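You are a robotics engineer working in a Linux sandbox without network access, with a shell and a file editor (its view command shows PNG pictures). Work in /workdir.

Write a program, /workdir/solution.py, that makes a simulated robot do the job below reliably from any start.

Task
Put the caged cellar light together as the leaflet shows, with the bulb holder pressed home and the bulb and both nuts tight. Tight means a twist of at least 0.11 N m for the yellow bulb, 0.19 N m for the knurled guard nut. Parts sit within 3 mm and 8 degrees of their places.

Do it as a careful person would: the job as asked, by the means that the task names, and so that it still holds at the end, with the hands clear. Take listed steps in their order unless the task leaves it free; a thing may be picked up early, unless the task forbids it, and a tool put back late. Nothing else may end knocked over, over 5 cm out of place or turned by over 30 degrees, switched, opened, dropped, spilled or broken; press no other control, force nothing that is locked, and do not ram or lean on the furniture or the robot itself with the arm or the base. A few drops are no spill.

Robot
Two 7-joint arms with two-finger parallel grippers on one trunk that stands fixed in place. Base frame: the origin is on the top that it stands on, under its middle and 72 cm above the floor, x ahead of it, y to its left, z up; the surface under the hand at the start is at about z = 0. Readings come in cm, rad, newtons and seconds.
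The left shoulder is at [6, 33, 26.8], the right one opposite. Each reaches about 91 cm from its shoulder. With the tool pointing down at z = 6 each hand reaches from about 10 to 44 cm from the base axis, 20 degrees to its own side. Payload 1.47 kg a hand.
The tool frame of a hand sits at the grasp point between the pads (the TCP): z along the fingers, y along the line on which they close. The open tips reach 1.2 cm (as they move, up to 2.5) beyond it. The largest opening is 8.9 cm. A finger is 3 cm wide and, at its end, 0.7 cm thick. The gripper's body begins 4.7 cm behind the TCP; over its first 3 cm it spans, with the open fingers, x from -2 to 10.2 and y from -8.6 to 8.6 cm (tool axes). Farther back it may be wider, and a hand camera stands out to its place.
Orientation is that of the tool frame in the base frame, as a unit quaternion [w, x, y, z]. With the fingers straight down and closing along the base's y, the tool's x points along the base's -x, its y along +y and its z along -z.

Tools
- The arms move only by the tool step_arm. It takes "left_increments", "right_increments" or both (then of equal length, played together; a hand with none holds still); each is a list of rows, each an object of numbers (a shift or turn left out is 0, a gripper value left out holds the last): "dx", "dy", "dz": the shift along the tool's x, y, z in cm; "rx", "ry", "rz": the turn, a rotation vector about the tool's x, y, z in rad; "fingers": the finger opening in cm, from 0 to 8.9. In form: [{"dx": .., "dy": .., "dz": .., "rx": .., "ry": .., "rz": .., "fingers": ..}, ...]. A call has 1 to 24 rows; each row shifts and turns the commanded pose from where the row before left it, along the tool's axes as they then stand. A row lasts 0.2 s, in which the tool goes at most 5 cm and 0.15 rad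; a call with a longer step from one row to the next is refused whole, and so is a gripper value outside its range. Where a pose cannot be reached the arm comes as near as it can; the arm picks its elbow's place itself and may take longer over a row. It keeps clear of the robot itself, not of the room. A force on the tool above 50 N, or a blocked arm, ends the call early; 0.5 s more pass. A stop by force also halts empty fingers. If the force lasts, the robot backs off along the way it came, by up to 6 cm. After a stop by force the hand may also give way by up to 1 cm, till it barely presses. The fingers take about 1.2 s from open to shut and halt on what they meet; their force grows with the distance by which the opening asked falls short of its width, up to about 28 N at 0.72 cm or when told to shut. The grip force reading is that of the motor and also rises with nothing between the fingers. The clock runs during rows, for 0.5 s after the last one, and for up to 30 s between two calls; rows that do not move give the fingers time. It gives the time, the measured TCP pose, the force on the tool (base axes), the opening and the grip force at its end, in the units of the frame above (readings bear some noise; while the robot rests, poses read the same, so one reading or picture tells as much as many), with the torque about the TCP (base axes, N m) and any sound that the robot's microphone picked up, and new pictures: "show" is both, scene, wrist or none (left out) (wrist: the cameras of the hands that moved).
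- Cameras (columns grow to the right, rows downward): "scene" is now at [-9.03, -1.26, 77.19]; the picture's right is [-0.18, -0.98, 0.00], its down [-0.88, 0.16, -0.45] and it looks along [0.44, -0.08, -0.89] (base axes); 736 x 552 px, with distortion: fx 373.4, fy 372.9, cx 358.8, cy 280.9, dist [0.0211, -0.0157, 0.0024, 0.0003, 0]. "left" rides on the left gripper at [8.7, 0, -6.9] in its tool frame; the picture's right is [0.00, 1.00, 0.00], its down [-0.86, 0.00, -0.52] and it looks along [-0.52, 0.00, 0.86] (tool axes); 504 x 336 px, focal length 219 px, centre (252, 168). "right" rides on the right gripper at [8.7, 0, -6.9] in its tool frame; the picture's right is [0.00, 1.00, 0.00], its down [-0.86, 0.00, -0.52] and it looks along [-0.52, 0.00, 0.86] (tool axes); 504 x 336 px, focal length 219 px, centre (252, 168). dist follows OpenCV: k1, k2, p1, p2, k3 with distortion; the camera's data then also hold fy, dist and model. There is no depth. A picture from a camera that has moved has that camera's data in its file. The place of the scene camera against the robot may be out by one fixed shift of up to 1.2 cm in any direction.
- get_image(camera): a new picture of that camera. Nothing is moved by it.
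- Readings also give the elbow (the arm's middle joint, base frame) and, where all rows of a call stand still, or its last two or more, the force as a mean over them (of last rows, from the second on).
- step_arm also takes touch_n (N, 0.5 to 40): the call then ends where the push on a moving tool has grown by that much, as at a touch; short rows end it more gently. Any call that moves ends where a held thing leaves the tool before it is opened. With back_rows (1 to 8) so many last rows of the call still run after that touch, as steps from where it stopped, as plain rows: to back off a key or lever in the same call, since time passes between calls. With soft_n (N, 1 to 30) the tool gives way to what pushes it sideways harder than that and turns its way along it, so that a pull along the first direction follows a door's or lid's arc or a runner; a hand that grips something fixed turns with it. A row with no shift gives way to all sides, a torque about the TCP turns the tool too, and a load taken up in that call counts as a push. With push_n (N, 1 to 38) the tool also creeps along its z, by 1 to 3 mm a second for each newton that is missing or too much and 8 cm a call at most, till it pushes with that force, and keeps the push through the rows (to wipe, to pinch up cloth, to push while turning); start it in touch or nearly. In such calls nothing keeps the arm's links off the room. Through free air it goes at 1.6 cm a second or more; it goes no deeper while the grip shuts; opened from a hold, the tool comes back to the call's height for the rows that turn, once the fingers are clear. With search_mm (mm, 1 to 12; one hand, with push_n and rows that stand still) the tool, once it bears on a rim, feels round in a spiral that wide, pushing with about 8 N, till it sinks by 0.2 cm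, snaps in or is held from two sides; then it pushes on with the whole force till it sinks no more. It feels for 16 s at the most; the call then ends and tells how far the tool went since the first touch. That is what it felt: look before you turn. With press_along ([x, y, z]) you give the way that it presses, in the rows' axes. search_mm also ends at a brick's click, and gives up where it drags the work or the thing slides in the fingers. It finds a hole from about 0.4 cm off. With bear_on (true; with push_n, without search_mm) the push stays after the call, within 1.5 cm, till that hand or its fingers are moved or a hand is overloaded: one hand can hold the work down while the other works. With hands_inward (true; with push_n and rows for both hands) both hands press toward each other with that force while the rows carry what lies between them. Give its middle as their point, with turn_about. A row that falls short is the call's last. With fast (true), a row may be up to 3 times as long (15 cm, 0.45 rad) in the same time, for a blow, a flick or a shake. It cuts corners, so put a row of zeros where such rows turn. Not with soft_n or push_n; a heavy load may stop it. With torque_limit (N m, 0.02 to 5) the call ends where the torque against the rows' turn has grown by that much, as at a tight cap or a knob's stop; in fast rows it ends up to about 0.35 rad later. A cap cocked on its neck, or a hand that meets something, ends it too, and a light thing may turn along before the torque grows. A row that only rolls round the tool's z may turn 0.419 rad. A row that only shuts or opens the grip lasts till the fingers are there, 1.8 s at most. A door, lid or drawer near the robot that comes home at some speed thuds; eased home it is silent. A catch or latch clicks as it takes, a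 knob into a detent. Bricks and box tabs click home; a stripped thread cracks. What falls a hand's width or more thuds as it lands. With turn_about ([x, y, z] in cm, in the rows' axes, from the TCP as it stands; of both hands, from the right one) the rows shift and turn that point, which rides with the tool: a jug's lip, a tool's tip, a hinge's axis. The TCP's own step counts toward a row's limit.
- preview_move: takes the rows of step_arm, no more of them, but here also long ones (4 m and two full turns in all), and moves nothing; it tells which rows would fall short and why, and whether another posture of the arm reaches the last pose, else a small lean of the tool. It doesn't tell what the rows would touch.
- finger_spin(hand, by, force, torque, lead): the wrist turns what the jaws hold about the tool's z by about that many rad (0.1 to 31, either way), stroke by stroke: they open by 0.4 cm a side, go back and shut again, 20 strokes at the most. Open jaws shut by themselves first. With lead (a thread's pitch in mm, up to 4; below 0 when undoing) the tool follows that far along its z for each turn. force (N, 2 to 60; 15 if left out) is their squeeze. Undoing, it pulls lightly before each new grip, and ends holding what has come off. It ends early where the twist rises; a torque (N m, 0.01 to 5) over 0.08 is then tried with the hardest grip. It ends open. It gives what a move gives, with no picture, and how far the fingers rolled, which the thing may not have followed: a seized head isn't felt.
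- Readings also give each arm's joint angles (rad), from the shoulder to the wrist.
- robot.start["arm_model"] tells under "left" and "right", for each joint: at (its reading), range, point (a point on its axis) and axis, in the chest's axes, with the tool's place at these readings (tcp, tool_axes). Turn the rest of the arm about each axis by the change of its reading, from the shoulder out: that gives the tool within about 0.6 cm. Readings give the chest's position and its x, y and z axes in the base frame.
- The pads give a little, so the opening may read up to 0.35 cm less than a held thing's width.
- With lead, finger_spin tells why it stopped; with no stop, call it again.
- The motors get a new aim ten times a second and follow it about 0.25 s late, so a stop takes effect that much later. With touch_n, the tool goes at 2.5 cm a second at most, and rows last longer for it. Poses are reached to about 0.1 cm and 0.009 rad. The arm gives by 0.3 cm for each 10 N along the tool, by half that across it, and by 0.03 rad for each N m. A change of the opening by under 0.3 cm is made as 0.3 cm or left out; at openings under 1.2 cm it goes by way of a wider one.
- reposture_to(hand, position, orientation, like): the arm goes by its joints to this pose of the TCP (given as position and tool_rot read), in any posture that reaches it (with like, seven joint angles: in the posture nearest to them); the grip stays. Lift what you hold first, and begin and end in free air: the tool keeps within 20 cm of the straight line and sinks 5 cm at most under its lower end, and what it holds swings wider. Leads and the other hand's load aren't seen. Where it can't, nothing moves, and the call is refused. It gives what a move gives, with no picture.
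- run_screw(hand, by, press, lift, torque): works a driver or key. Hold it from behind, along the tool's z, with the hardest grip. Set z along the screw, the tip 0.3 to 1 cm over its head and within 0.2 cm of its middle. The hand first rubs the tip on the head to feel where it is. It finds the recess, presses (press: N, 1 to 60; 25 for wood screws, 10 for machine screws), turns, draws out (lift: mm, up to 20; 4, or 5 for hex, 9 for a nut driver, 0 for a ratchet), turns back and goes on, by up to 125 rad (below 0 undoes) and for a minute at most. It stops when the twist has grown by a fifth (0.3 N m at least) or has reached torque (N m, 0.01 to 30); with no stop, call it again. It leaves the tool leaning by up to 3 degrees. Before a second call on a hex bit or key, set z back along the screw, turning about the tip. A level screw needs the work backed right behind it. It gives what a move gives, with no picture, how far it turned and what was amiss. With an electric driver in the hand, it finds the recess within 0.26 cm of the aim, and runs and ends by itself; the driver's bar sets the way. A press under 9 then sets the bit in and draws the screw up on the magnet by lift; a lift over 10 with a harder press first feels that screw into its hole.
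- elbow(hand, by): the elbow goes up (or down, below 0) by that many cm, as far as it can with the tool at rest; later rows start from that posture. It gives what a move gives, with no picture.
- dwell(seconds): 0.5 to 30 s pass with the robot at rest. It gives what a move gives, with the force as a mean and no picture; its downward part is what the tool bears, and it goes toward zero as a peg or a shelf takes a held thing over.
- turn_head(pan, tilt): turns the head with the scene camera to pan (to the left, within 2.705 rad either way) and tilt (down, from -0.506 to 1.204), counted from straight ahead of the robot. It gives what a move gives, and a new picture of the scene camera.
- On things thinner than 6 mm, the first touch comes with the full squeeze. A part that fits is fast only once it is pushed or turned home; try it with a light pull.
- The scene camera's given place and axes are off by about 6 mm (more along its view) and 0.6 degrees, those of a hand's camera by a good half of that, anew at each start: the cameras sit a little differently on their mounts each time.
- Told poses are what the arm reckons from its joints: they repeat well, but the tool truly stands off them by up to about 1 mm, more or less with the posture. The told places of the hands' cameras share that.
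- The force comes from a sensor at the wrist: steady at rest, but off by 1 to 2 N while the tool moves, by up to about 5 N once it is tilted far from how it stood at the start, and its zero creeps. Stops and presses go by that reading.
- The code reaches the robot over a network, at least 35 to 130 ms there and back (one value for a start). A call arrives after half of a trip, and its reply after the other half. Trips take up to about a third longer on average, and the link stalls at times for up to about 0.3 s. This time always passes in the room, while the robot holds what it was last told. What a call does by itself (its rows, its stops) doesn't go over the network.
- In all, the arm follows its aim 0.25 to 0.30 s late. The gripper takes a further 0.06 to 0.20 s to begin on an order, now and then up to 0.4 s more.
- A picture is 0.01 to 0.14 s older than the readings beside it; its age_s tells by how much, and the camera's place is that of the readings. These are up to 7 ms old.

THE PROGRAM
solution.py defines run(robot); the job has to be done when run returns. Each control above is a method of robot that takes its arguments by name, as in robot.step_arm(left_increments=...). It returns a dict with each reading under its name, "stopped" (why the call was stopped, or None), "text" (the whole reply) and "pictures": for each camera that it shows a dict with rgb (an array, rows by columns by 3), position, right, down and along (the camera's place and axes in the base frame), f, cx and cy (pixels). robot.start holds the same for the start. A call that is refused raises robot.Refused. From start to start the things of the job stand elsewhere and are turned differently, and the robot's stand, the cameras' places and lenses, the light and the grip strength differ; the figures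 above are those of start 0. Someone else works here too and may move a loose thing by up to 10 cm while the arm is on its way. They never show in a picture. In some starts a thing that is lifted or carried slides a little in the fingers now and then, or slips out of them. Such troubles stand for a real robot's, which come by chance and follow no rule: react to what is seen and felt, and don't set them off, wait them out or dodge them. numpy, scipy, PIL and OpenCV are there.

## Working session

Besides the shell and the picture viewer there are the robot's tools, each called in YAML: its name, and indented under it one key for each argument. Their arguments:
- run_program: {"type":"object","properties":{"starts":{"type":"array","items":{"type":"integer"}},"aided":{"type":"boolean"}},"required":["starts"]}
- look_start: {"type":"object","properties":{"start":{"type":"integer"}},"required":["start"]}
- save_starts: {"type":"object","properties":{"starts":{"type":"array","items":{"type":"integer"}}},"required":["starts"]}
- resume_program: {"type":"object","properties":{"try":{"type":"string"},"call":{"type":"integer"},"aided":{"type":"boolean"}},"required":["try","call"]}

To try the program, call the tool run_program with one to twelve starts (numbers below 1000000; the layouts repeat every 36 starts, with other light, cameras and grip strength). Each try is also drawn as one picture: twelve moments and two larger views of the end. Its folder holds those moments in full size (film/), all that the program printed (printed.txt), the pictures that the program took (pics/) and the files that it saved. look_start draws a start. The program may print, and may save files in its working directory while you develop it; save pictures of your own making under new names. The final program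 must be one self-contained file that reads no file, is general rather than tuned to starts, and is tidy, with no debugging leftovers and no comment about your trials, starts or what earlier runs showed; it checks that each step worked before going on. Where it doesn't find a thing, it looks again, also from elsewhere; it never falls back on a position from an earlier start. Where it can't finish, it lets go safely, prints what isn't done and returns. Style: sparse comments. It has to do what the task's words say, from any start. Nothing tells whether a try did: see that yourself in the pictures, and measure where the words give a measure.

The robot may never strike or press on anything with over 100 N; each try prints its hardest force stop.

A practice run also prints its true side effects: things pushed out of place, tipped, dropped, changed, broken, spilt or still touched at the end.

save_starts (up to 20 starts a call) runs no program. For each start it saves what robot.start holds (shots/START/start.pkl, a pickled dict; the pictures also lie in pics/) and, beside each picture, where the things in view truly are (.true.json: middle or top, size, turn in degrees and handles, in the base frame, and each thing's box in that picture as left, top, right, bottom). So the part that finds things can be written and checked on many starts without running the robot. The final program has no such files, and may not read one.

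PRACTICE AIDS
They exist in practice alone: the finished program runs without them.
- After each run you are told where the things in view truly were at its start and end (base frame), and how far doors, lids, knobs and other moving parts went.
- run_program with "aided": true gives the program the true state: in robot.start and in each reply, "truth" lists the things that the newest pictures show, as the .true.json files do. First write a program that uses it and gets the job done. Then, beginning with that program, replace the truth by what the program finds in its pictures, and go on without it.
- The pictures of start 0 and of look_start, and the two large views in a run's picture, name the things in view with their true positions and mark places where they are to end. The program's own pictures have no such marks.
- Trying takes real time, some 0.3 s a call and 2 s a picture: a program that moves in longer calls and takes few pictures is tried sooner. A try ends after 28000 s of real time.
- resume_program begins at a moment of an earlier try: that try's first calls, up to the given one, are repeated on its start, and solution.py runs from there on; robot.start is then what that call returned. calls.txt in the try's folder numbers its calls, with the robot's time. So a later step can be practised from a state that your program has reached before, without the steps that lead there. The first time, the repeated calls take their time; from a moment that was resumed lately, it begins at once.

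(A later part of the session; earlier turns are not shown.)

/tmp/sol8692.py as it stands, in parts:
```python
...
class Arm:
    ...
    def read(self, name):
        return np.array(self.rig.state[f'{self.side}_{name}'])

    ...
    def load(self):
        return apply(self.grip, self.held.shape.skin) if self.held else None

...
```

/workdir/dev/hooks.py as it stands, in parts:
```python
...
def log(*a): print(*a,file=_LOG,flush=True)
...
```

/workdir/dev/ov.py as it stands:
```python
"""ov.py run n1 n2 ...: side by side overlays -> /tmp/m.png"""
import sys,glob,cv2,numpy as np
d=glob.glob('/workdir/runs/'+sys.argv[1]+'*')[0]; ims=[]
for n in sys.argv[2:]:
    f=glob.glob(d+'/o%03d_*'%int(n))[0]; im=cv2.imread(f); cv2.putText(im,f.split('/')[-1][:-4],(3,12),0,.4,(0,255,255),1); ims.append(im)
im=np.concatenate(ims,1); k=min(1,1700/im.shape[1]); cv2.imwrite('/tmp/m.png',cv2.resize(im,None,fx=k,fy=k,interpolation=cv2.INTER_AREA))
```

```bash
cd /workdir; for s in 22 25; do echo == $s; grep -n -B32 -A22 "TROUBLE the left nut is not on its seat" runs/046_start$s/log.txt | cut -c1-200 | cut -d- -f2- | grep -v "repost"; done; grep -h -B3 "has left the hand" runs/04[246]_start*/log.txt | grep -v "^--" | cut -c1-170
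```

```text
== 22
  #482 t895 step_a l 9 {'touch_n': 6} [ 11.15 -17.68   4.16] F [ 0.  -0.1  0.6] Tz 0.000 w 3.81 
  #483 t897 step_a l 4 {'touch_n': 5} [ 11.18 -17.77   2.97] F [ 0.1 -0.1  0.7] Tz 0.000 w 3.81 
STAYS left nut 0.5 True 0.43 
  #485 t898 step_a l 1  [ 11.18 -17.76   2.98] F [ 0.3 -0.2  0.8] Tz 0.000 w 2.37 
  #486 t900 step_a l 4 {'touch_n': 12} [ 11.13 -17.7    4.94] F [ 0.2 -0.1  0.1] Tz 0.000 w 2.37 
  #487 t902 step_a l 5  [ 11.17 -17.73   8.91] F [ 0.2 -0.1  0.3] Tz 0.000 w 2.37 
SIGHT left nut rel [0.05 0.06 2.62] tilt 0.1 yaw -45.1 grip [0.41 0.05 3.19] 15.1 like [0.45 0.05] base [26.36 -6.09  0.01] -2.2 [0.39 0.35] o037
  #496 t920 step_a l 3 {'touch_n': 6} [26.84  1.52 10.29] F [ 0.4 -0.1  0. ] Tz 0.000 w 2.3 
SIGHT left nut rel [-0.03 -0.07  0.81] tilt 0.2 yaw -45.1 grip [0.32 0.05 3.3 ] 15.1 like [0.45 0.07] base [26.35 -6.1   0.01] -2.1 [0.4  0.36] o038
  #499 t922 step_a l 1 {'touch_n': 6} [26.84  1.61 10.38] F [ 0.4  0.1 -0.1] Tz 0.000 w 2.3 
SIGHT left nut rel [-0.09 -0.05  0.84] tilt 0.2 yaw -45.1 grip [0.24 0.03 3.39] 15.1 like [0.47 0.06] base [26.34 -6.11  0.01] -2.1 [0.38 0.39] o039
  #502 t924 step_a l 1 {'touch_n': 6} [26.95  1.7  10.48] F [ 0.4  0.1 -0.1] Tz 0.000 w 2.3 
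SIGHT left nut rel [-0.04 -0.03  0.87] tilt 0.2 yaw -45.0 grip [0.16 0.02 3.48] 15.1 like [0.45 0.07] base [26.34 -6.12  0.01] -2.1 [0.38 0.38] o040
  #505 t926 step_a l 1 {'touch_n': 6} [26.94  1.69 10.47] F [ 0.4  0.1 -0.2] Tz 0.000 w 2.3 
SIGHT left nut rel [-0.08 -0.08  0.83] tilt 0.1 yaw -45.1 grip [0.13 0.02 3.53] 15.0 like [0.44 0.06] base [26.35 -6.12  0.01] -2.1 [0.39 0.37] o041
  #508 t927 step_a l 1 {'touch_n': 6} [27.04  1.8  10.55] F [ 0.5 -0.1  0. ] Tz -0.010 w 2.3 
  #509 t928 step_a l 2 {'touch_n': 6} [27.05  1.8  10.03] F [ 0.3 -0.1 -0.1] Tz 0.000 w 2.3 
  #510 t930 step_a l 5 {'touch_n': 6} [27.07  1.78  9.83] F [0.4 0.2 0.8] Tz -0.010 w 2.3 STOP stopped in row 5 (left hand): touch
  #511 t931 step_a l 1  [27.07  1.78  9.82] F [0.4 0.  0.2] Tz -0.010 w 3.17 
  #512 t932 step_a l 1  [27.06  1.78  9.82] F [ 0.4 -0.1  0.3] Tz -0.010 w 3.97 
  #513 t934 step_a l 4 {'touch_n': 8} [27.06  1.78 11.31] F [0.3 0.1 0. ] Tz 0.000 w 3.97 
  #514 t935 step_a l 2  [27.03  1.81 12.72] F [ 0.3 -0.1  0.2] Tz 0.000 w 3.97 
SEAT left nut [ 0.17 -0.34 -0.18] tilt 0.6 yaw -1.8 like 0.04 2 base [26.34 -6.11  0.01] -1.8 o042
504:TROUBLE the left nut is not on its seat
SEAT left nut [ 0.11 -0.14  0.24] tilt 2.6 yaw -1.7 like 0.04 2 base [26.34 -6.15  0.01] -1.7 o043
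search left nut 13 [28.41  2.98  0.64] tilt 4.9 yaw 0.1 0.49
search left nut 2 [28.35  3.1   2.73] tilt 179.2 yaw 180.0 0.54
LOCATED left nut [28.35  3.1   2.7 ] tilt 180.0 yaw 180.0 like 0.53 o044 cpu 197
PLAN left nut left cost 7.9 gap 1.1 tilts 60 30 hold 0 rest [30.62 15.69  2.38] tilt 90.0 yaw 90.0 cpu 206
  #541 t985 step_a l 8 {'touch_n': 6} [28.94  4.19  5.14] F [0.7 0.3 0.7] Tz -0.040 w 3.97 
  #542 t987 step_a l 5 {'touch_n': 5} [28.95  4.17  3.96] F [0.8 0.2 0.6] Tz -0.070 w 3.97 
STAYS left nut 0.5 True 0.43 
== 25
LOCATED left nut [ 32.48 -43.97   0.  ] tilt 0.0 yaw 0.0 like 0.57 o033 cpu 116
PLAN left nut right cost 3.0 gap 0.0 tilts 15 15 final cpu 122
  #371 t624 step_a r 1  [ 30.37 -50.32  19.54] F [ 0.  -0.7 -0.5] Tz 0.030 w 4.03 
  #376 t632 step_a r 8 {'touch_n': 6} [ 32.67 -44.35   4.14] F [-0.2 -0.5 -0.2] Tz -0.020 w 4.0 
  #377 t634 step_a r 5 {'touch_n': 5} [ 32.73 -44.29   2.94] F [-0.1 -0.3  0.5] Tz -0.020 w 4.0 
STAYS left nut 0.5 True 0.33 
  #379 t636 step_a r 1  [ 32.7  -44.39   2.96] F [-0.1 -0.3  0.8] Tz -0.010 w 2.32 
  #380 t637 step_a r 5 {'touch_n': 12} [ 32.73 -44.36   4.94] F [-0.3 -0.7 -0.6] Tz -0.040 w 2.32 
  #381 t639 step_a r 4  [ 32.72 -44.34   9.04] F [-0.3 -0.4 -0.2] Tz -0.020 w 2.32 
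SIGHT left nut rel [-0.19 -0.51  2.79] tilt 0.3 yaw 119.7 grip [-0.3   0.03  3.23] 14.7 like [0.42 0.35] base [ 31.03 -11.24   0.02] -0.3 [0.3 0.3] o034
  #390 t653 step_a r 4 {'touch_n': 6} [31.59 -3.08 10.17] F [ 0.4  0.4 -0.3] Tz -0.020 w 2.32 
SIGHT left nut rel [-0.07 -0.04  0.88] tilt 0.3 yaw 119.5 grip [-0.33  0.02  3.27] 14.8 like [0.39 0.32] base [ 31.06 -11.24   0.02] -0.2 [0.25 0.26] o035
  #393 t655 step_a r 1 {'touch_n': 6} [31.59 -3.07 10.18] F [ 0.4  0.  -0.2] Tz -0.030 w 2.32 
  #394 t656 step_a r 2 {'touch_n': 6} [31.61 -3.05  9.81] F [-0.2  0.1  0.1] Tz -0.010 w 2.32 
  #395 t658 step_a r 6 {'touch_n': 6} [31.64 -2.98  9.49] F [0.1 0.4 0.7] Tz 0.000 w 2.32 STOP stopped in row 6 (right hand): touch
  #396 t659 step_a r 1  [31.64 -2.98  9.48] F [0.  0.4 0.2] Tz 0.000 w 3.05 
  #397 t660 step_a r 1  [31.64 -2.98  9.48] F [0.  0.4 0.3] Tz 0.000 w 3.95 
  #398 t661 step_a r 4 {'touch_n': 8} [31.63 -3.01 11.01] F [0.2 0.4 0.2] Tz -0.010 w 3.95 
  #399 t662 step_a r 2  [31.61 -3.02 12.38] F [0.2 0.2 0. ] Tz -0.020 w 3.95 
SEAT left nut [ 0.32 -0.07 -0.01] tilt 2.0 yaw -0.2 like 0.04 2 base [ 31.05 -11.25   0.02] -0.2 o036
389:TROUBLE the left nut is not on its seat
SEAT left nut [ 0.17  0.59 -0.  ] tilt 4.8 yaw -0.3 like 0.08 2 base [ 31.06 -11.2    0.02] -0.2 o037
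search left nut 13 [33.01  2.54  1.26] tilt 1.8 yaw 0.0 0.57
search left nut 2 [32.85  2.53  1.21] tilt 0.8 yaw -0.0 0.59
LOCATED left nut [32.87  2.54  1.2 ] tilt 0.0 yaw -0.0 like 0.59 o038 cpu 139
PLAN left nut left cost 2.7 gap 0.0 tilts 15 15 final cpu 145
  #127 t218 step_a r 1  [ 47.85 -32.73   3.32] F [0.2 0.2 0. ] Tz 0.010 w 4.09 
  #128 t219 step_a r 5 {'touch_n': 12} [ 47.81 -32.75   5.33] F [ 0.3  0.1 -0.7] Tz 0.000 w 4.09 
  #129 t221 step_a r 5  [ 47.81 -32.69   9.32] F [-0.1  0.3 -0.3] Tz 0.000 w 2.16 STOP stopped in row 5 (right hand): the held thing left the tool
TROUBLE the bulb has left the hand
  #396 t697 step_a l 16 {'touch_n': 6} [ 31.04 -16.1   21.72] F [0.3 0.  1.1] Tz 0.010 w 2.03 
SIGHT guard rel [-0.05 -0.01  1.74] tilt 0.3 yaw -0.2 grip [ 0.23  0.02 14.66] 0.8 like [0.4  0.36] base [ 31.18 -16.08   0.02] -2.5 [0.37 0.48] o031
  #399 t699 step_a l 1 {'touch_n': 6} [ 31.14 -16.05  21.81] F [-0.2 -0.1 -0.1] Tz 0.000 w 0.0 STOP stopped in row 1 (left hand): the held thing left the tool
TROUBLE the guard has left the hand
  #664 t1170 step_a r 1  [ 29.05 -41.56   4.51] F [ 0.1  0.9 -0.2] Tz 0.070 w 2.32 
  #665 t1172 step_a r 5 {'touch_n': 12} [ 28.99 -41.56   6.52] F [ 0.4  0.7 -0.6] Tz 0.030 w 2.32 
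  #666 t1173 step_a r 5  [ 29.1  -41.55  10.58] F [ 0.4  0.8 -0.3] Tz 0.050 w 0.0 STOP stopped in row 5 (right hand): the held thing left the tool
TROUBLE the right nut has left the hand
  #414 t682 step_a l 1  [ 12.81 -16.37   3.01] F [0.2 0.  0. ] Tz 0.020 w 2.41 
  #415 t684 step_a l 5 {'touch_n': 12} [ 12.79 -16.33   4.99] F [ 0.2  0.  -0.8] Tz 0.010 w 2.41 
  #416 t686 step_a l 4  [ 12.86 -16.38   9.  ] F [ 0.4 -0.1 -0.2] Tz 0.010 w 0.0 STOP stopped in row 4 (left hand): the held thing left the tool
TROUBLE the left nut has left the hand
NO ROUTE right True [-2.18  0.22  1.51  1.58 -0.22  1.55  0.18] [ 2.07 -0.9  -1.02  2.12 -0.61  1.67  0.27]
NO ROUTE right False [-2.18  0.22  1.51  1.58 -0.22  1.55  0.18] [ 2.07 -0.9  -1.02  2.12 -0.61  1.67  0.27]
  #228 t433 step_a r 16 {'touch_n': 8} [ 40.11 -64.87  44.33] F [-0.3  0.1  0.4] Tz 0.030 w 0.0 STOP stopped in row 16 (right hand): the held thing left the tool heard: t
TROUBLE the gasket has left the hand
STAYS guard 0.5 True 0.55 
  #387 t686 step_a l 1  [38.83 18.18 15.35] F [-0.1  0.   0.1] Tz 0.000 w 2.18 
  #388 t687 step_a l 5 {'touch_n': 12} [38.8  18.2  17.39] F [-0.5  0.2  0. ] Tz 0.000 w 0.0 STOP stopped in row 5 (left hand): the held thing left the tool
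TROUBLE the guard has left the hand
  #40 t96 step_a r 5 {'touch_n': 12} [ 36.15 -26.04   8.73] F [ 0.  -0.4 -0.9] Tz 0.000 w 3.52 
  #41 t97 step_a r 5  [ 36.21 -26.08  12.73] F [ 0.1 -0.6 -0.7] Tz 0.000 w 3.52 
  #42 t99 repost r   [ 36.15 -26.06  22.73] F [ 0.1 -0.2  0. ] Tz 0.000 w 0.0 STOP stopped (right hand): the held thing left the tool heard: thud
TROUBLE the bulb holder has left the hand
```

```bash
cd /workdir; python dev/ov.py 046_start22 37 38 41 42; cp /tmp/m.png /tmp/m1.png; python dev/ov.py 046_start25 34 35 36; cat src/d_vision.py
```

```text
from c_kinematics import *  # build: drop

BINS = 8


class Mount:
    """How a camera really sits on its hand, against what is told, and how it renders the table's grey."""
    SLACK = 0.35, 0.35, 0.7, 0.006, 0.006, 0.006

    def __init__(self):
        self.offset, self.grey = np.zeros(6), (0.0, 0.0)


class View:
    """A picture, with the parts of the robot that stood in its way."""

    def __init__(self, shot, mount, tool, width, blockers):
        self.rgb, self.mount, self.tool, self.width = np.asarray(shot['rgb']), mount, tool, width
        self.blockers = [Thing(hand(width)[0], tool), *blockers]
        self.image = cv2.GaussianBlur(self.rgb.astype(np.float32), (0, 0), 0.7)
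        red, green, blue = cv2.split(np.log(cv2.GaussianBlur(self.image, (0, 0), 0.9) + 8))
        self.hues = np.dstack([red - green, 2.2 * green - 1.2 * red - blue])
        u, _, v = np.linalg.svd(np.array([shot['right'], shot['down'], shot['along']]).T)
        self.told, self.focus = pose(shot['position'], u @ v), shot['f']
        self.centre, self.size = np.array([shot['cx'], shot['cy']]) - 0.5, np.array(self.rgb.shape[1::-1])
        self.maps, self.offset, self.corrected = {}, None, None

    @property
    def T(self):
        if self.offset is not self.mount.offset:
            self.offset, self.corrected = self.mount.offset, nudged(self.told, self.mount.offset)
        return self.corrected

    @property
    def eye(self):
        return self.T[:3, 3]

    def glass_image(self):
        """The picture with its tint brought out, in which glass has an outline and shadows have little."""
        return np.dstack([0.5 * self.image, 250 * np.clip(self.hues[..., 1] - self.mount.grey[1], -0.04, 0.14)])

    def project(self, points):
        q = local(self.T, points)
        return q[..., :2] / np.maximum(q[..., 2:], 0.1) * self.focus + self.centre

    def shows(self, points, others=()):
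        pixels, eye = self.project(points), self.eye
        seen = ((pixels > 3) & (pixels < self.size - 4)).all(1)
        if seen.any():
            ways = unit(points[seen] - eye)
            way = unit(ways.sum(0))
            spread = math.acos(min((ways @ way).min(), 1))
            for thing in [*self.blockers, *others]:
                if thing.T is not None and thing.meets_cone(eye, way, spread):
                    seen[seen] = ~thing.hides(points[seen], eye)
        return seen

    def normals(self, points, tangents):
        return unit(self.project(points + 0.01 * tangents) - self.project(points))[:, ::-1] * (1, -1)

    def outline(self, thing, others):
        """The edge points of a thing that are in sight, and their normals in the picture."""
        points, tangents = thing.edges(self.eye)
        seen = self.shows(points, [thing] * (not thing.shape.clear) + [t for t in others if t is not thing])
        return points[seen], self.normals(points[seen], tangents[seen])

    def pad_outline(self):
        points, tangents = pad_edges(self.width)
        points = apply(self.tool, points)
        return points, self.normals(points, tangents @ self.tool[:3, :3].T)

    def sample(self, image, pixels):
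        pixels = np.asarray(pixels, np.float32)
        return cv2.remap(image, pixels[..., 0], pixels[..., 1], cv2.INTER_LINEAR, borderMode=cv2.BORDER_REPLICATE)

    def nearest_edges(self, points, normals, reach, glass=False):
        """How far along each normal the likeliest edge lies, and how clear it is."""
        steps = np.arange(-reach - 1, reach + 1.01, 0.5)
        lines = self.project(points)[:, None] + steps[:, None] * normals[:, None]
        aside = 1.2 * normals[:, None, ::-1] * (1, -1)
        left, middle, right = (self.sample(self.glass_image if glass else self.image, lines + k * aside)
                               for k in (-1, 0, 1))
        profile = (left + middle + right) / 3
        slope = np.linalg.norm(profile[:, 2:] - profile[:, :-2], axis=2)
        skew = np.linalg.norm(right - left, axis=2)[:, 2:-2] / 2.4
        before, here, after = slope[:, :-2], slope[:, 1:-1], slope[:, 2:]
        strength = np.maximum(here - 1.5 * skew - (0.7 if glass else 1.5), 0)
        strength = (here >= before) * (here > after) * strength / (strength + (2 if glass else 5))
        best = np.arange(len(points)), (strength * np.exp(-(steps[2:-2] / reach) ** 2 * 1.4)).argmax(1)
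        bend = np.minimum(before - 2 * here + after, -1e-6)[best]
        return steps[2:-2][best[1]] + np.clip(0.25 * (before - after)[best] / bend, -0.25, 0.25), strength[best]

    def edge_map(self, spread, glass):
        """For each direction, how much more of an edge there is near each pixel than in other directions."""
        if (spread, glass) not in self.maps:
            image = 1.5 * self.glass_image if glass else self.image
            du, dv = (cv2.Sobel(image, -1, *order) / 8 for order in ((1, 0), (0, 1)))
            double = (du ** 2 - dv ** 2 + 2j * du * dv).sum(2)
            slope, direction = np.sqrt(np.abs(double)), np.angle(double) / 2
            grid = np.dstack(np.meshgrid(*map(np.arange, self.size)))
            across = np.dstack([np.cos(direction), np.sin(direction)])
            crest = (slope >= self.sample(slope, grid + across)) & (slope >= self.sample(slope, grid - across))
            strength = np.maximum(slope - 2.5, 0)
            strength = crest * strength / (strength + 4)
            disc = cv2.getStructuringElement(cv2.MORPH_ELLIPSE, (2 * spread + 1,) * 2)
            maps = []
            for k in range(BINS):
                aligned = strength * np.maximum(np.cos(2 * (direction - np.pi * k / BINS)), 0) ** 3
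                maps.append(cv2.GaussianBlur(cv2.dilate(aligned.astype(np.float32), disc), (0, 0), 0.5 * spread))
            self.maps[spread, glass] = np.pad(maps - 0.6 * np.mean(maps, 0), ((0, 0), (1, 1), (1, 1))).astype(np.float16)
        return self.maps[spread, glass]

    def colour_map(self, colour):
        if (colour, self.mount.grey) not in self.maps:
            hues, (low, high) = self.hues - self.mount.grey, np.transpose(colour[:2])
            inside = np.minimum(hues - low, high - hues).min(2)
            self.maps[colour, self.mount.grey] = np.pad(np.clip(0.5 + inside / colour[2], 0, 1), 1)[None].astype(np.float16)
        return self.maps[colour, self.mount.grey]

    def answers(self, maps, layers, points, shifts):
        """The mean of the maps at the points, for each shift of them."""
        T = self.T
        a, b = local(T, points).T.astype(np.float32), (shifts @ T[:3, :3]).T.astype(np.float32)
        scale = np.float32(self.focus) / np.maximum(a[2] + b[2, :, None], 1)
        u, v = (np.clip((a[k] + b[k, :, None]) * scale + np.float32(self.centre[k] + 1.5), 0, self.size[k] + 1)
                .astype(np.int32) for k in (0, 1))
        return maps.take((layers * maps.shape[1] + v) * maps.shape[2] + u).sum(1, np.float32) / max(len(points), 1)

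    def edge_answers(self, thing, shifts, spread, count=48):
        points, tangents = thing.edges(self.eye)
        some = np.linspace(0, len(points) - 1, min(len(points), 2 * count)).astype(int)
        some = some[thing.shape.clear | ~thing.hides(points[some], self.eye)]
        some = some[::max(1, round(len(some) / count))]
        normals = self.normals(points[some], tangents[some])
        bins = np.round(np.arctan2(normals[:, 1], normals[:, 0]) / np.pi * BINS).astype(np.int32) % BINS
        return self.answers(self.edge_map(spread, thing.shape.clear), bins, points[some], shifts)

    def colour_answers(self, thing, shifts):
        """How much more of its colour there is on the thing than around it."""
        shape, maps = thing.shape, self.colour_map(thing.shape.colour)
        return (self.answers(maps, 0, apply(thing.T, shape.paint), shifts)
                - self.answers(maps, 0, apply(thing.T, shape.halo(local(thing.T, self.eye))), shifts))


class Unknown:
    """Things whose common pose is to be fitted: how far it may be off along and about the axes of a frame."""

    def __init__(self, things, slack, frame=None):
        self.things, self.slack = things, np.array(slack, float)
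        self.frame = pose(things[0].middle) if frame is None else frame
        self.starts, self.step = [inverse(self.frame) @ thing.T for thing in things], np.zeros(6)

    def update(self, change):
        self.step += change
        for thing, start in zip(self.things, self.starts):
            thing.T = nudged(self.frame, self.step) @ start


def fit(unknowns, views, others=(), reaches=(5, 4, 3, 2, 2), calibrate=False):
    """Moves the things, and on request the camera mounts, until their edges lie on those in the pictures."""
    mounts = list(dict.fromkeys(view.mount for view in views)) if calibrate else []
    targets = [(i, thing) for i, unknown in enumerate(unknowns) for thing in unknown.things]
    others = list(dict.fromkeys([*others, *(thing for _, thing in targets)]))
    first_mount, first_view = 6 * len(unknowns), 6 * (len(unknowns) + len(mounts))
    slack = np.concatenate([*(u.slack for u in unknowns), *[Mount.SLACK] * len(mounts), np.full(3 * len(views), 0.05)])
    outlines = {}
    for step, reach in enumerate(reaches):
        rows, misses, weights = [], [], []
        for (i, thing), (j, view) in itertools.product(targets + [(0, None)] * calibrate, enumerate(views)):
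            place = thing.T if thing else view.tool
            if step % 2 == 0:
                points, normals = view.outline(thing, others) if thing else view.pad_outline()
                outlines[thing, view] = local(place, points), normals
            points, normals = apply(place, outlines[thing, view][0]), outlines[thing, view][1]
            if len(points) < 4:
                continue
            miss, weight = view.nearest_edges(points, normals, reach, thing and thing.shape.clear)
            T = view.T
            q = local(T, points)
            pull = np.c_[normals, -(normals * q[:, :2]).sum(1) / q[:, 2]] * view.focus / q[:, 2:]
            J = np.zeros((len(points), len(slack)))
            if thing:
                frame, shift = unknowns[i].frame, unknowns[i].step[:3]
                own = pull @ T[:3, :3].T @ frame[:3, :3]
                J[:, 6 * i:6 * i + 6] = np.c_[own, np.cross(local(frame, points) - shift, own)]
                J[:, first_view + 3 * j:first_view + 3 * j + 3] = pull
            if calibrate:
                k = first_mount + 6 * mounts.index(view.mount)
                J[:, k:k + 6] = -np.c_[pull, np.cross(q, pull)]
            rows.append(J), misses.append(miss), weights.append(weight)
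        if not rows:
            return
        J, miss, weight = map(np.concatenate, (rows, misses, weights))
        now = np.concatenate([*(u.step for u in unknowns), *(m.offset for m in mounts), np.zeros(3 * len(views))])
        change = np.zeros(len(slack))
        for _ in range(5):
            trust = weight / (1 + ((miss - J @ change) / (0.3 * reach)) ** 2) / (0.5 * reach) ** 2
            change = np.linalg.solve(J.T @ (J * trust[:, None]) + np.diag(slack ** -2),
                                     J.T @ (trust * miss) - now / slack ** 2)
        for i, unknown in enumerate(unknowns):
            unknown.update(change[6 * i:6 * i + 6])
        for k, mount in enumerate(mounts):
            mount.offset = mount.offset + change[first_mount + 6 * k:first_mount + 6 * k + 6]


def agreement(thing, views, others=()):
    """The share of the thing's visible edges that the pictures bear out."""
    found, count = 0.0, 15
    for view in views:
        points, normals = view.outline(thing, others)
        if len(points):
            miss, strength = view.nearest_edges(points, normals, 2, thing.shape.clear)
            found, count = found + (strength * np.exp(-miss ** 2 / 1.5)).sum(), count + len(points)
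    return found / count


def contrast(thing, views, others=()):
    """The share of the thing that shows its colour, less that of its surroundings."""
    others, found, count = [t for t in others if t is not thing], 0.0, 0.2
    for view in views:
        seen = view.shows(apply(thing.T, thing.shape.paint), others).mean() ** 2
        found, count = found + seen * view.colour_answers(thing, np.zeros((1, 3)))[0], count + seen
    return found / count


def likeness(thing, views, others=()):
    edges = agreement(thing, views, others)
    return (edges + 0.7 * contrast(thing, views, others)) / 2 if thing.shape.colour else edges


def sweep(shape, R, places, views, sights, grid):
    """How well the shape matches the pictures in attitude R with its middle at each of the places."""
    total, seen = np.zeros(len(places)), np.full(len(places), 0.7)
    _, tiles = np.unique(np.floor(places[:, :2] / 14) @ (100, 1), return_inverse=True)
    for tile in range(tiles.max() + 1):
        index = np.flatnonzero(tiles == tile)
        middle = places[index].mean(0)
        model = Thing(shape, pose(middle - R @ shape.middle, R))
        for view, sight in zip(views, sights):
            chosen = index[sight[index]]
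            if len(chosen):
                spread = int(np.clip(round(0.85 * grid * view.focus / norm(view.eye - middle)), 2, 6))
                total[chosen] += view.edge_answers(model, places[chosen] - middle, spread)
                if shape.colour:
                    total[chosen] += 0.5 * view.colour_answers(model, places[chosen] - middle)
                seen[chosen] += 1
    return total / seen
```

View /tmp/m1.png

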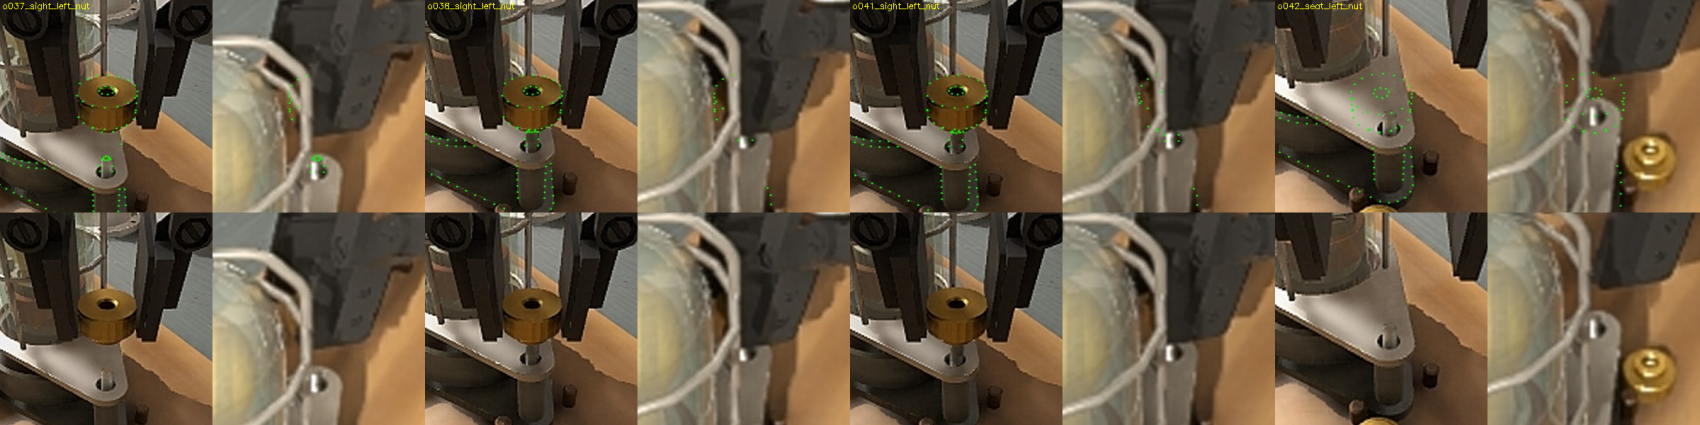

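View /tmp/m.png

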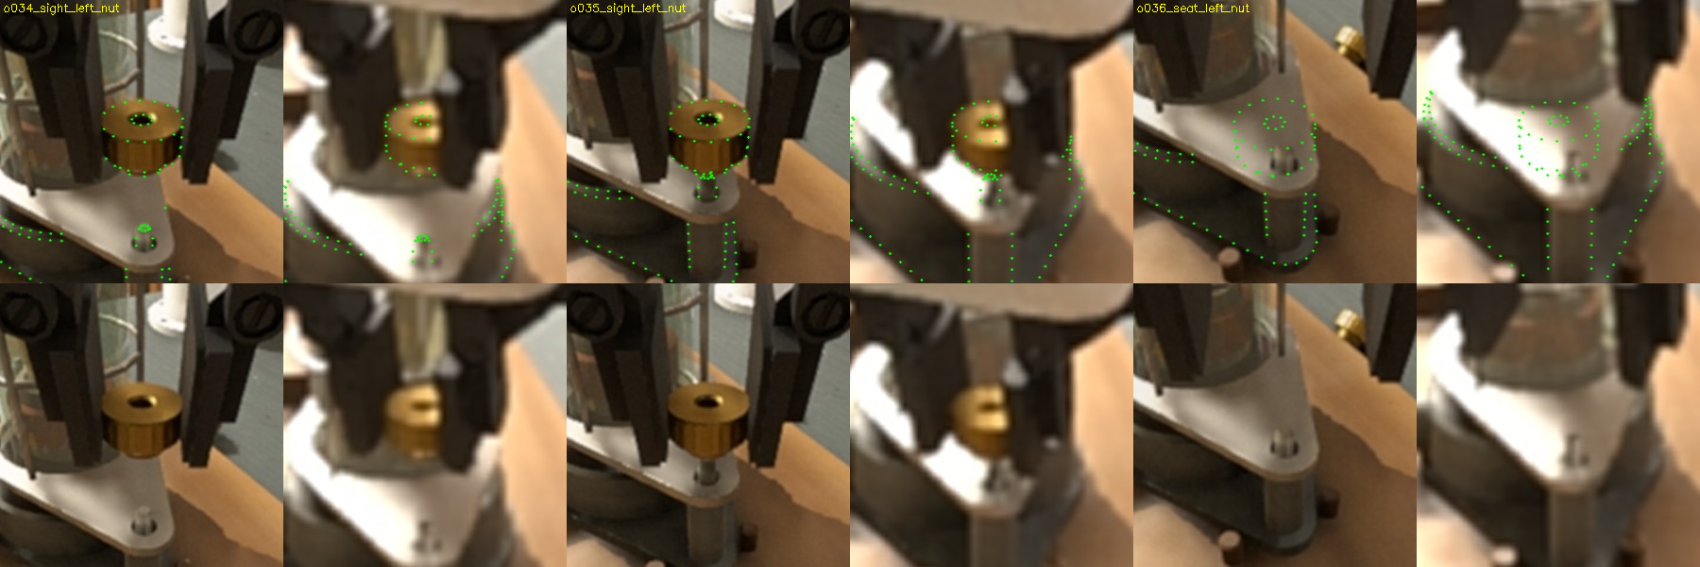

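```bash
cd /workdir; cat > dev/nuts.py <<'E'
import re,glob,sys,numpy as np
vec=lambda s:np.array(s.split(),float)
for f in sorted(glob.glob('/workdir/runs/%s_start*/log.txt'%sys.argv[1])):
    L=open(f).read().split('\n'); last=None; pos=None; ev=[]
    for l in L:
        m=re.match(r'  #\d+ t\d+ step_a (\w) (\d+) (\{.*\})? ?\[(.*?)\] F \[(.*?)\].* w ([\d.]+) ?(.*)',l)
        if m:
            p=vec(m[4])
            if last is not None and m[1]==side:
                if 'STOP' in m[7] or 'push_n' in (m[3] or ''): ev.append('%s h%.2f d(%.2f %.2f)'%('P' if 'push_n' in m[3] else 'T',last[0][2]+p[2]-at[2],*(last[0][:2]+p[:2]-at[:2])))
            pos=p; s_=m[1]
        m=re.match(r'  #\d+ t\d+ repost (\w)  +\[(.*?)\]',l)
        m=re.match(r'SIGHT (\w+ nut) rel \[(.*?)\] tilt ([\d.]+).*grip \[(.*?)\] ([\d.]+) like \[(.*?)\].*\[(.*?)\] (o\d+)',l)
        if m:
            n=(last[3]+1) if last else 1; g0=last[4] if last else vec(m[4])
            last=(vec(m[2]),m[6],m[7],n,g0,vec(m[4]),m[5]); at=pos; side=s_
        m=re.match(r'SEAT (\w+ nut) \[(.*?)\] tilt ([\d.]+).*like ([\d.-]+)',l)
        if m and last is not None:
            print(f.split('/')[3],m[1][0],side,'n',last[3],'lean',last[6],'like',last[1],'base',last[2],'drift',np.round(last[5]-last[4],2),' '.join(ev),'->',m[2],m[3],m[4]); last=None; ev=[]
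        if 'TROUBLE' in l and last: print(l); last=None; ev=[]
E
python dev/nuts.py "04[246]"
```

```text
042_start1 l l n 2 lean 15.1 like 0.43 0.08 base 0.38 0.35 drift [-0.01  0.03  0.03] T h0.10 d(-0.05 -0.02) -> -0.01  0.01  0.08 1.8 0.43
042_start1 r r n 2 lean 15.0 like 0.41 0.1  base 0.31 0.36 drift [-0.01  0.03  0.04] T h0.03 d(0.02 0.00) -> -0.02 -0.09 -0.02 1.7 0.55
044_start0 l r n 2 lean 29.9 like 0.45 0.13 base 0.43 0.35 drift [-0.01 -0.04  0.  ] T h0.14 d(0.01 -0.01) ->  0.01 -0.02  0.13 1.3 0.47
044_start0 r r n 3 lean 53.9 like 0.41 0.2  base 0.17 0.38 drift [-0.07 -0.07  0.06]  -> -0.01 -0.06 -0.1  4.3 0.40
044_start10 l l n 2 lean 45.0 like 0.47 0.16 base 0.22 0.46 drift [0.   0.   0.03] T h0.20 d(0.00 -0.01) -> -0.03  0.11  0.02 9.2 0.48
044_start10 r r n 2 lean 14.9 like 0.45 0.09 base 0.44 0.4  drift [-0.01 -0.01 -0.03] T h0.04 d(0.02 -0.04) -> 0.02 0.   0.06 1.8 0.53
044_start11 l r n 2 lean 15.0 like 0.42 0.13 base 0.31 0.31 drift [-0.01  0.02  0.02] T h0.02 d(-0.07 -0.04) -> -0.01 -0.    0.08 1.2 0.55
044_start11 r r n 2 lean 14.9 like 0.37 0.09 base 0.29 0.42 drift [ 0.01  0.   -0.01]  -> -0.02 -0.09 -0.   2.3 0.50
044_start2 l l n 2 lean 15.1 like 0.46 0.05 base 0.29 0.23 drift [ 0.02  0.01 -0.04]  -> 0.04 0.03 0.21 1.3 0.54
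044_start2 r r n 2 lean 30.1 like 0.48 0.33 base 0.43 0.49 drift [-0.01  0.   -0.02] T h0.15 d(0.02 0.02) ->  0.04 -0.02  0.09 1.9 0.38
044_start34 l r n 2 lean 15.0 like 0.4  0.24 base 0.25 0.29 drift [-0.07  0.02  0.05] T h0.27 d(0.09 0.02) P h-0.14 d(-0.07 -0.19) -> -0.03 -0.07  0.09 2.1 0.51
044_start34 r r n 2 lean 14.8 like 0.41 0.16 base 0.31 0.29 drift [0. 0. 0.] T h0.04 d(0.00 0.01) ->  0.01 -0.03  0.02 2.4 0.45
044_start6 l r n 2 lean 15.1 like 0.34 0.38 base 0.22 0.28 drift [ 0.   -0.04 -0.03] T h0.15 d(-0.01 -0.01) -> -0.16 -0.17 -0.07 0.5 0.54
044_start6 r r n 2 lean 15.0 like 0.43 0.19 base 0.47 0.45 drift [-0.01 -0.01  0.03] T h0.10 d(0.01 -0.04) -> -0.01 -0.02  0.1  1.3 0.38
044_start7 l r n 2 lean 15.1 like 0.43 0.13 base 0.32 0.3  drift [-0.03 -0.03  0.01] T h0.06 d(0.01 0.03) -> -0.04  0.    0.06 1.0 0.52
044_start7 r r n 2 lean 14.8 like 0.45 0.18 base 0.41 0.42 drift [-0.05 -0.01 -0.01] T h0.09 d(-0.01 0.03) ->  0.05 -0.06  0.1  2.7 0.55
044_start8 l l n 2 lean 15.0 like 0.46 0.13 base 0.24 0.42 drift [ 0.   -0.01  0.03] T h0.10 d(-0.05 0.03) -> -0.06 -0.04  0.06 0.5 0.55
044_start8 r r n 2 lean 15.0 like 0.41 0.1  base 0.19 0.41 drift [-0.06 -0.01  0.07]  ->  0.02 -0.07 -0.09 2.2 0.53
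046_start12 l r n 2 lean 15.1 like 0.45 0.17 base 0.34 0.36 drift [-0.01  0.01  0.02] T h0.30 d(0.08 0.06) P h-0.03 d(-0.38 -0.21) -> -0.09 -0.02  0.06 0.8 0.52
046_start12 r r n 2 lean 30.0 like 0.49 0.46 base 0.37 0.38 drift [-0.01 -0.04 -0.03] T h0.37 d(0.05 0.00) P h0.01 d(0.17 0.25) T h0.01 d(0.20 0.26) -> -0.14  0.06  0.05 1.4 0.55
046_start14 l r n 2 lean 15.2 like 0.39 0.17 base 0.36 0.43 drift [ 0.   -0.02 -0.03] T h0.13 d(0.01 0.04) -> 0.01 0.03 0.07 1.3 0.52
046_start14 r l n 2 lean 15.1 like 0.43 0.04 base 0.35 0.36 drift [ 0.01  0.03 -0.02]  ->  0.06 -0.04  0.13 1.5 0.55
046_start17 l r n 2 lean 29.8 like 0.39 0.13 base 0.43 0.32 drift [-0.02  0.03  0.02] T h0.19 d(-0.06 -0.02) -> -0.04 -0.06  0.14 1.0 0.50
046_start17 r r n 2 lean 15.0 like 0.45 0.09 base 0.38 0.47 drift [ 0.01 -0.01 -0.01] T h0.09 d(0.00 -0.07) -> -0.02 -0.03  0.06 1.6 0.55
046_start22 l l n 5 lean 15.0 like 0.44 0.06 base 0.39 0.37 drift [-0.28 -0.03  0.34] T h0.19 d(0.05 0.01) ->  0.17 -0.34 -0.18 0.6 0.04
046_start22 l l n 2 lean 45.1 like 0.45 0.18 base 0.42 0.44 drift [-0.02  0.    0.01] T h0.11 d(-0.03 -0.00) -> -0.03 -0.01  0.1  0.4 0.54
046_start22 r r n 2 lean 14.8 like 0.44 0.1  base 0.43 0.43 drift [-0.01  0.01  0.01] T h0.05 d(-0.00 0.00) ->  0.02 -0.07  0.08 2.5 0.54
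046_start23 l r n 2 lean 30.0 like 0.38 0.12 base 0.17 0.32 drift [ 0.04 -0.02 -0.07] T h0.13 d(-0.10 0.05) -> -0.02  0.09  0.17 2.2 0.54
046_start23 r r n 2 lean 15.0 like 0.41 0.2  base 0.37 0.39 drift [-0.04 -0.03  0.04] T h0.09 d(-0.01 -0.02) ->  0.05 -0.05  0.1  2.4 0.55
046_start24 l r n 4 lean 15.3 like 0.43 0.08 base 0.25 0.39 drift [-0.18  0.05  0.13] T h0.36 d(0.02 0.03) P h-0.04 d(-0.24 0.05) -> -0.09 -0.01  0.04 2.3 0.47
046_start24 r r n 3 lean 30.6 like 0.46 0.12 base 0.37 0.33 drift [ 0.12  0.   -0.08] T h0.13 d(0.05 -0.04) ->  0.12 -0.12  0.09 1.6 0.47
046_start25 l r n 2 lean 14.8 like 0.39 0.32 base 0.25 0.26 drift [-0.03 -0.01  0.04] T h0.20 d(-0.02 0.06) ->  0.32 -0.07 -0.01 2.0 0.04
046_start25 l l n 2 lean 15.2 like 0.42 0.06 base 0.3  0.37 drift [-0.06  0.04  0.04] T h0.08 d(0.06 0.03) -> -0.04  0.03  0.05 1.3 0.54
046_start25 r r n 2 lean 52.1 like 0.39 0.09 base 0.13 0.37 drift [ 0.02 -0.02 -0.01] T h0.26 d(0.03 0.04) P h-0.06 d(0.35 -0.14) ->  0.11 -0.17  0.01 0.9 0.47
046_start4 l r n 2 lean 15.0 like 0.42 0.38 base 0.25 0.25 drift [-0.08 -0.03  0.05] T h0.09 d(-0.01 -0.01) -> -0.13 -0.24 -0.05 0.7 0.54
046_start4 r l n 2 lean 15.1 like 0.43 0.02 base 0.33 0.32 drift [-0.06  0.02  0.  ]  -> 0.01 0.03 0.08 0.6 0.48
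046_start9 l r n 2 lean 30.0 like 0.34 0.13 base 0.42 0.45 drift [0.01 0.05 0.02] T h0.31 d(-0.01 0.01) P h0.07 d(-0.40 0.22) -> -0.02 -0.04  0.11 1.5 0.54
046_start9 r r n 2 lean 29.7 like 0.48 0.25 base 0.42 0.43 drift [ 0.01 -0.02  0.02] T h0.29 d(0.03 0.02) P h0.06 d(-0.11 0.33) -> -0.01 -0.03  0.04 1.8 0.55
```

```bash
cd /workdir; cat dev/ed.py; cat src/f_search.py; python - <<'E'
import pickle,numpy as np
d=pickle.load(open('/workdir/shots/0/start.pkl','rb')); print(np.array(d['arm_model']['left']['range']))
E
grep -h -A4 "SIGHT bulb holder rel" runs/046_start*/log.txt | grep -B1 "push_n" | cut -c1-150 | head -20
```

```text
A,B,C,D,E,F,G,H,I=['/workdir/src/'+n+'.py' for n in 'a_geometry b_models c_kinematics d_vision e_arm f_search g_grasps h_rig i_job'.split()]
HK='/workdir/dev/hooks.py'
def sub(path, old, new):
    t=open(path).read()
    assert t.count(old)==1, (path, old, t.count(old))
    open(path,'w').write(t.replace(old,new))
def cut(path, first, last, new):
    """replaces from `first` up to (not including) `last`"""
    t=open(path).read(); assert t.count(first)==1,(first,t.count(first)); a=t.index(first); b=t.index(last,a+1) if last else len(t)
    open(path,'w').write(t[:a]+new+t[b:])
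from e_arm import *  # build: drop

SURE = 0.3


def lattice(centre, reach, grid):
    axes = [c + grid * np.arange(-int(r / grid), int(r / grid) + 1) for c, r in zip(centre, np.broadcast_to(reach, 2))]
    return np.stack(np.meshgrid(*axes, indexing='ij'), -1)


def level(xy, z):
    return np.concatenate([xy, np.broadcast_to(z, xy.shape[:-1])[..., None]], -1)


@functools.cache
def board_heights():
    xy = lattice((0, 0), (11, 31), 0.2)
    heights = np.zeros(xy.shape[:2])
    for z in (BOARD_TOP, 1.87, 2.0, 3.2, 4.22, 5.5):
        heights[np.minimum(BOARD.distance(level(xy, z - 0.1)), BASE.distance(level(xy, z - 0.1))) < 0] = z
    return heights


def ground(board, points):
    """The height of the table, the board or what is fixed on it under the points."""
    heights = board_heights()
    i, j = np.moveaxis((local(board.T, points)[..., :2] + (11.1, 31.1)) / 0.2, -1, 0).astype(int)
    return heights[np.clip(i, 0, heights.shape[0] - 1), np.clip(j, 0, heights.shape[1] - 1)]


def peaks(scores, places, count, apart):
    """For each of the best places, its two best pairs of attitude and place."""
    best = scores.max(0)
    for _ in range(count):
        gaps = np.linalg.norm(places[:, :2] - places[best.argmax(), :2], axis=1)
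        if np.isinf(best.max()):
            return
        near = np.flatnonzero(gaps < 1.1)
        yield [(a, near[scores[a, near].argmax()]) for a in np.argsort(-scores[:, near].max(1))[:2]]
        best[gaps < apart] = -np.inf


def standing_guesses(shape, yaws, xy, grid, views, others, count):
    """Likely poses of something large that stands on the table."""
    places = level(xy.reshape(-1, 2), shape.middle[2])
    sights, turns = [np.ones(len(places), bool)] * len(views), [turn(Z, yaw) for yaw in yaws]
    scores = np.array([sweep(shape, R, places, views, sights, grid) for R in turns])
    return [pose(places[j] - turns[a] @ shape.middle, turns[a]) for (a, j), _ in peaks(scores, places, count, 3)]


def resting_guesses(shape, tilts, xy, grid, board, views, others, count):
    """Likely poses, in pairs, of a round part that lies about."""
    places = level(xy.reshape(-1, 2), 0.0)
    places[:, 2] = ground(board, places) + min(shape.middle[2], shape.high[0])
    sights = np.array([view.shows(places, others) for view in views])
    keep = sights.any(0) & (np.min([t.distance(places + 0.3 * Z, 1) for t in others], 0) > 0)
    if shape.colour:
        radius, maps = shape.high[0], [view.colour_map(shape.colour) for view in views]
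        spot, around = np.r_[circle(0.5 * radius, 0)[0], circle(0.85 * radius, 0)[0]], circle(1.5 * radius + 0.8, 0)[0]
        votes = sum(sight * (view.answers(m, 0, spot, places) - view.answers(m, 0, around, places))
                    for view, sight, m in zip(views, sights, maps)) * keep / (sights.sum(0) + 0.7)
        near = 0.3 * (shape.high[2] - shape.low[2]) + 0.9
        blobs = [j for (_, j), in peaks(votes[None], places, count, near + 1) if votes[j] >= 0.4 * votes.max()]
        keep &= np.linalg.norm(places[:, None, :2] - places[blobs, :2], axis=2).min(1) < near
    places, sights = places[keep], sights[:, keep]
    if not len(places):
        return []
    skin, turns, middles = shape.skin - shape.middle, [], []
    for tilt in tilts:
        steps = int(np.pi * np.sin(np.radians(tilt)) * np.linalg.norm(skin, axis=1).max() / grid) + 1
        for R in (turn(Z, 360 * k / steps) @ turn(Y, tilt) for k in range(steps)):
            low = skin @ R.T
            low = low[np.argsort(low[:, 2])[:60]]
            turns.append(R)
            middles.append(level(places[:, :2], (ground(board, places[:, None] + low) - low[:, 2]).max(1)))
    scores = np.array([sweep(shape, R, middle, views, sights, grid) for R, middle in zip(turns, middles)])
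    return [[pose(middles[a][j] - turns[a] @ shape.middle, turns[a]) for a, j in pair]
            for pair in peaks(scores, places, count, 2.5)]


def overlaps(thing, others):
    points = apply(thing.T, thing.shape.skin)
    return any(t.distance(points, 0).min() < -1.3 or t.shape is thing.shape and norm(t.middle - thing.middle) < 1.6
               for t in others)


def search(part, centre, reach, board, views, others):
    """The likeliest pose of the part within reach of the centre, and how like the part it looks."""
    others = [t for t in others if t is not part]
    grid, wide = 0.25 + 0.075 * part.size, np.max(reach) > 3
    xy, best, score = lattice(centre[:2], reach, grid), None, 0.0
    for tilts in (part.tilts[:1], part.tilts[1:]) if wide else [part.tilts]:
        pairs = resting_guesses(part.core, tilts, xy, grid, board, views, others, 3 if wide else 1)
        for T in itertools.chain(*pairs, [] if part.T is None else [part.T]):
            thing = Thing(part.core, T)
            fit([Unknown([thing], (1, 1, 0.5, 0.3, 0.3, 0.3))], views, others)
            found = 0 if overlaps(thing, others) else likeness(thing, views, others)
            if found > score:
                best, score = thing.T, found
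        if score > 1.35 * SURE:
            break
    return (keyed_pose(part, best, board, views, others) if score and part.key else best), score


def keyed_pose(part, T, board, views, others):
    """Pose T turned about the part's axis to fit its key; square to the board where nothing else is seen."""
    T = pose(T[:3, 3], swing(Z, T[:3, 2]) @ board.T[:3, :3])
    scores = {a: agreement(Thing(part.key, T @ pose(R=turn(Z, a))), views, [*others, Thing(part.core, T)])
              + 0.12 * (a == 0) for a in range(-88, 92, 4)}
    thing = Thing(part.shape, T @ pose(R=turn(Z, max(scores, key=scores.get))))
    fit([Unknown([thing], (0.5, 0.5, 0.3, 0.1, 0.1, 0.05))], views, others)
    return thing.T


def settle(part, board, views, others, reaches=(3, 2, 2)):
    """Fits a part that lies about; one that nearly stands or nearly touches the ground is taken to do so."""
    up = Z * np.sign(part.axis[2])
    slack = 0.5, 0.5, 0.2, 0.08, 0.08, 0.03
    if angle(part.axis, up) < 4 + 8 / part.size:
        R, skin = swing(part.axis, up) @ part.T[:3, :3], part.core.skin
        T = pose(part.middle - R @ part.shape.middle, R)
        skin = apply(T, skin)
        gap = (skin[:, 2] - ground(board, skin)).min()
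        if abs(gap) < 0.4:
            part.T, slack = shifted(T, -gap * Z), (0.5, 0.5, 0.01, 0.002, 0.002, 0.03)
    fit([Unknown([part], slack)], views, others, reaches)


def slide_guesses(part, pinch, views):
    """Likely poses of a part that has slid and turned between the pads; these close along the y of `pinch`."""
    slides = lattice((0, 0), 1.6, 0.25).reshape(-1, 2) @ pinch[:3, [0, 2]].T
    turns = [turn(pinch[:3, 1], a) for a in range(-28, 29, 7)]
    starts = [pose(pinch[:3, 3] + R @ (part.T[:3, 3] - pinch[:3, 3]), R @ part.T[:3, :3]) for R in turns]
    scores = np.array([sweep(part.shape, T[:3, :3], apply(T, part.shape.middle) + slides, views,
                             [np.ones(len(slides), bool)] * len(views), 0.2) for T in starts])
    return [shifted(starts[a], slides[scores[a].argmax()]) for a in {4, *np.argsort(-scores.max(1))[:2]}]
[[-3.05433  3.05433]
 [-2.02458  2.05949]
 [-3.05433  3.05433]
 [-0.05236  3.15905]
 [-3.05433  3.05433]
 [-1.65806  3.10669]
 [-3.05433  3.05433]]
  #52 t117 step_a r 5 {'touch_n': 6} [26.22 -5.98  9.81] F [0.1 0.6 0.1] Tz 0.010 w 3.55 STOP stopped in row 5 (right hand): touch
  #53 t119 step_a r 6 {'push_n': 30, 'press_along': [-0.0, 0.0, 1.0]} [26.23 -5.84  8.67] F [-7.8 -7.  28.3] Tz 0.010 w 3.55  heard: snap
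--
  #53 t114 step_a r 5 {'touch_n': 6} [26.16 -5.98 10.01] F [-0.1  0.2  0.8] Tz 0.010 w 3.56 STOP stopped in row 5 (right hand): touch
  #54 t127 step_a r 6 {'push_n': 7, 'press_along': [-0.0, -0.0, 1.0], 'search_mm': 3} [26.47 -6.39  9.42] F [-0.7  1.1  1.2] Tz 0.060 w 3.56 STOP stop
--
  #53 t110 step_a r 5 {'touch_n': 6} [ 31.1  -10.94   9.86] F [-0.3 -0.1  0.8] Tz 0.060 w 3.52 STOP stopped in row 5 (right hand): touch
  #54 t112 step_a r 6 {'push_n': 30, 'press_along': [-0.0, 0.0, 1.0]} [ 31.26 -10.89   8.76] F [-5.  -6.2 23.7] Tz 0.150 w 3.52  heard: snap
--
  #54 t114 step_a r 5 {'touch_n': 6} [ 31.18 -10.94   9.94] F [-0.2  0.   0.9] Tz 0.050 w 3.52 STOP stopped in row 5 (right hand): touch
  #55 t131 step_a r 6 {'push_n': 7, 'press_along': [-0.0, -0.0, 1.0], 'search_mm': 3} [ 30.94 -11.21   9.4 ] F [ 4.1 -1.8  8. ] Tz -0.060 w 3.52 
--
  #52 t101 step_a r 5 {'touch_n': 6} [ 31.28 -10.93  10.  ] F [0.3 0.  0.7] Tz 0.040 w 3.52 STOP stopped in row 5 (right hand): touch
  #53 t119 step_a r 6 {'push_n': 7, 'press_along': [-0.0, 0.0, 1.0], 'search_mm': 3} [ 31.1  -10.78   9.43] F [-2.3 -4.  10.1] Tz 0.090 w 3.52 
--
  #53 t104 step_a r 5 {'touch_n': 6} [26.18 -6.01  9.7 ] F [ 0.1 -0.5 -1.7] Tz 0.000 w 3.55 STOP stopped in row 5 (right hand): touch
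  #54 t106 step_a r 6 {'push_n': 30, 'press_along': [-0.01, -0.0, 1.0]} [26.3  -5.83  8.72] F [-8.1 -7.2 27.7] Tz 0.020 w 3.55  heard: snap
--
  #52 t105 step_a r 5 {'touch_n': 6} [ 31.19 -10.92   9.74] F [ 0.1  0.2 -1.4] Tz -0.030 w 3.52 STOP stopped in row 5 (right hand): touch
  #53 t107 step_a r 6 {'push_n': 30, 'press_along': [-0.01, -0.0, 1.0]} [ 31.38 -10.75   8.74] F [-8.3 -5.3 27.8] Tz 0.100 w 3.52  heard: snap
```

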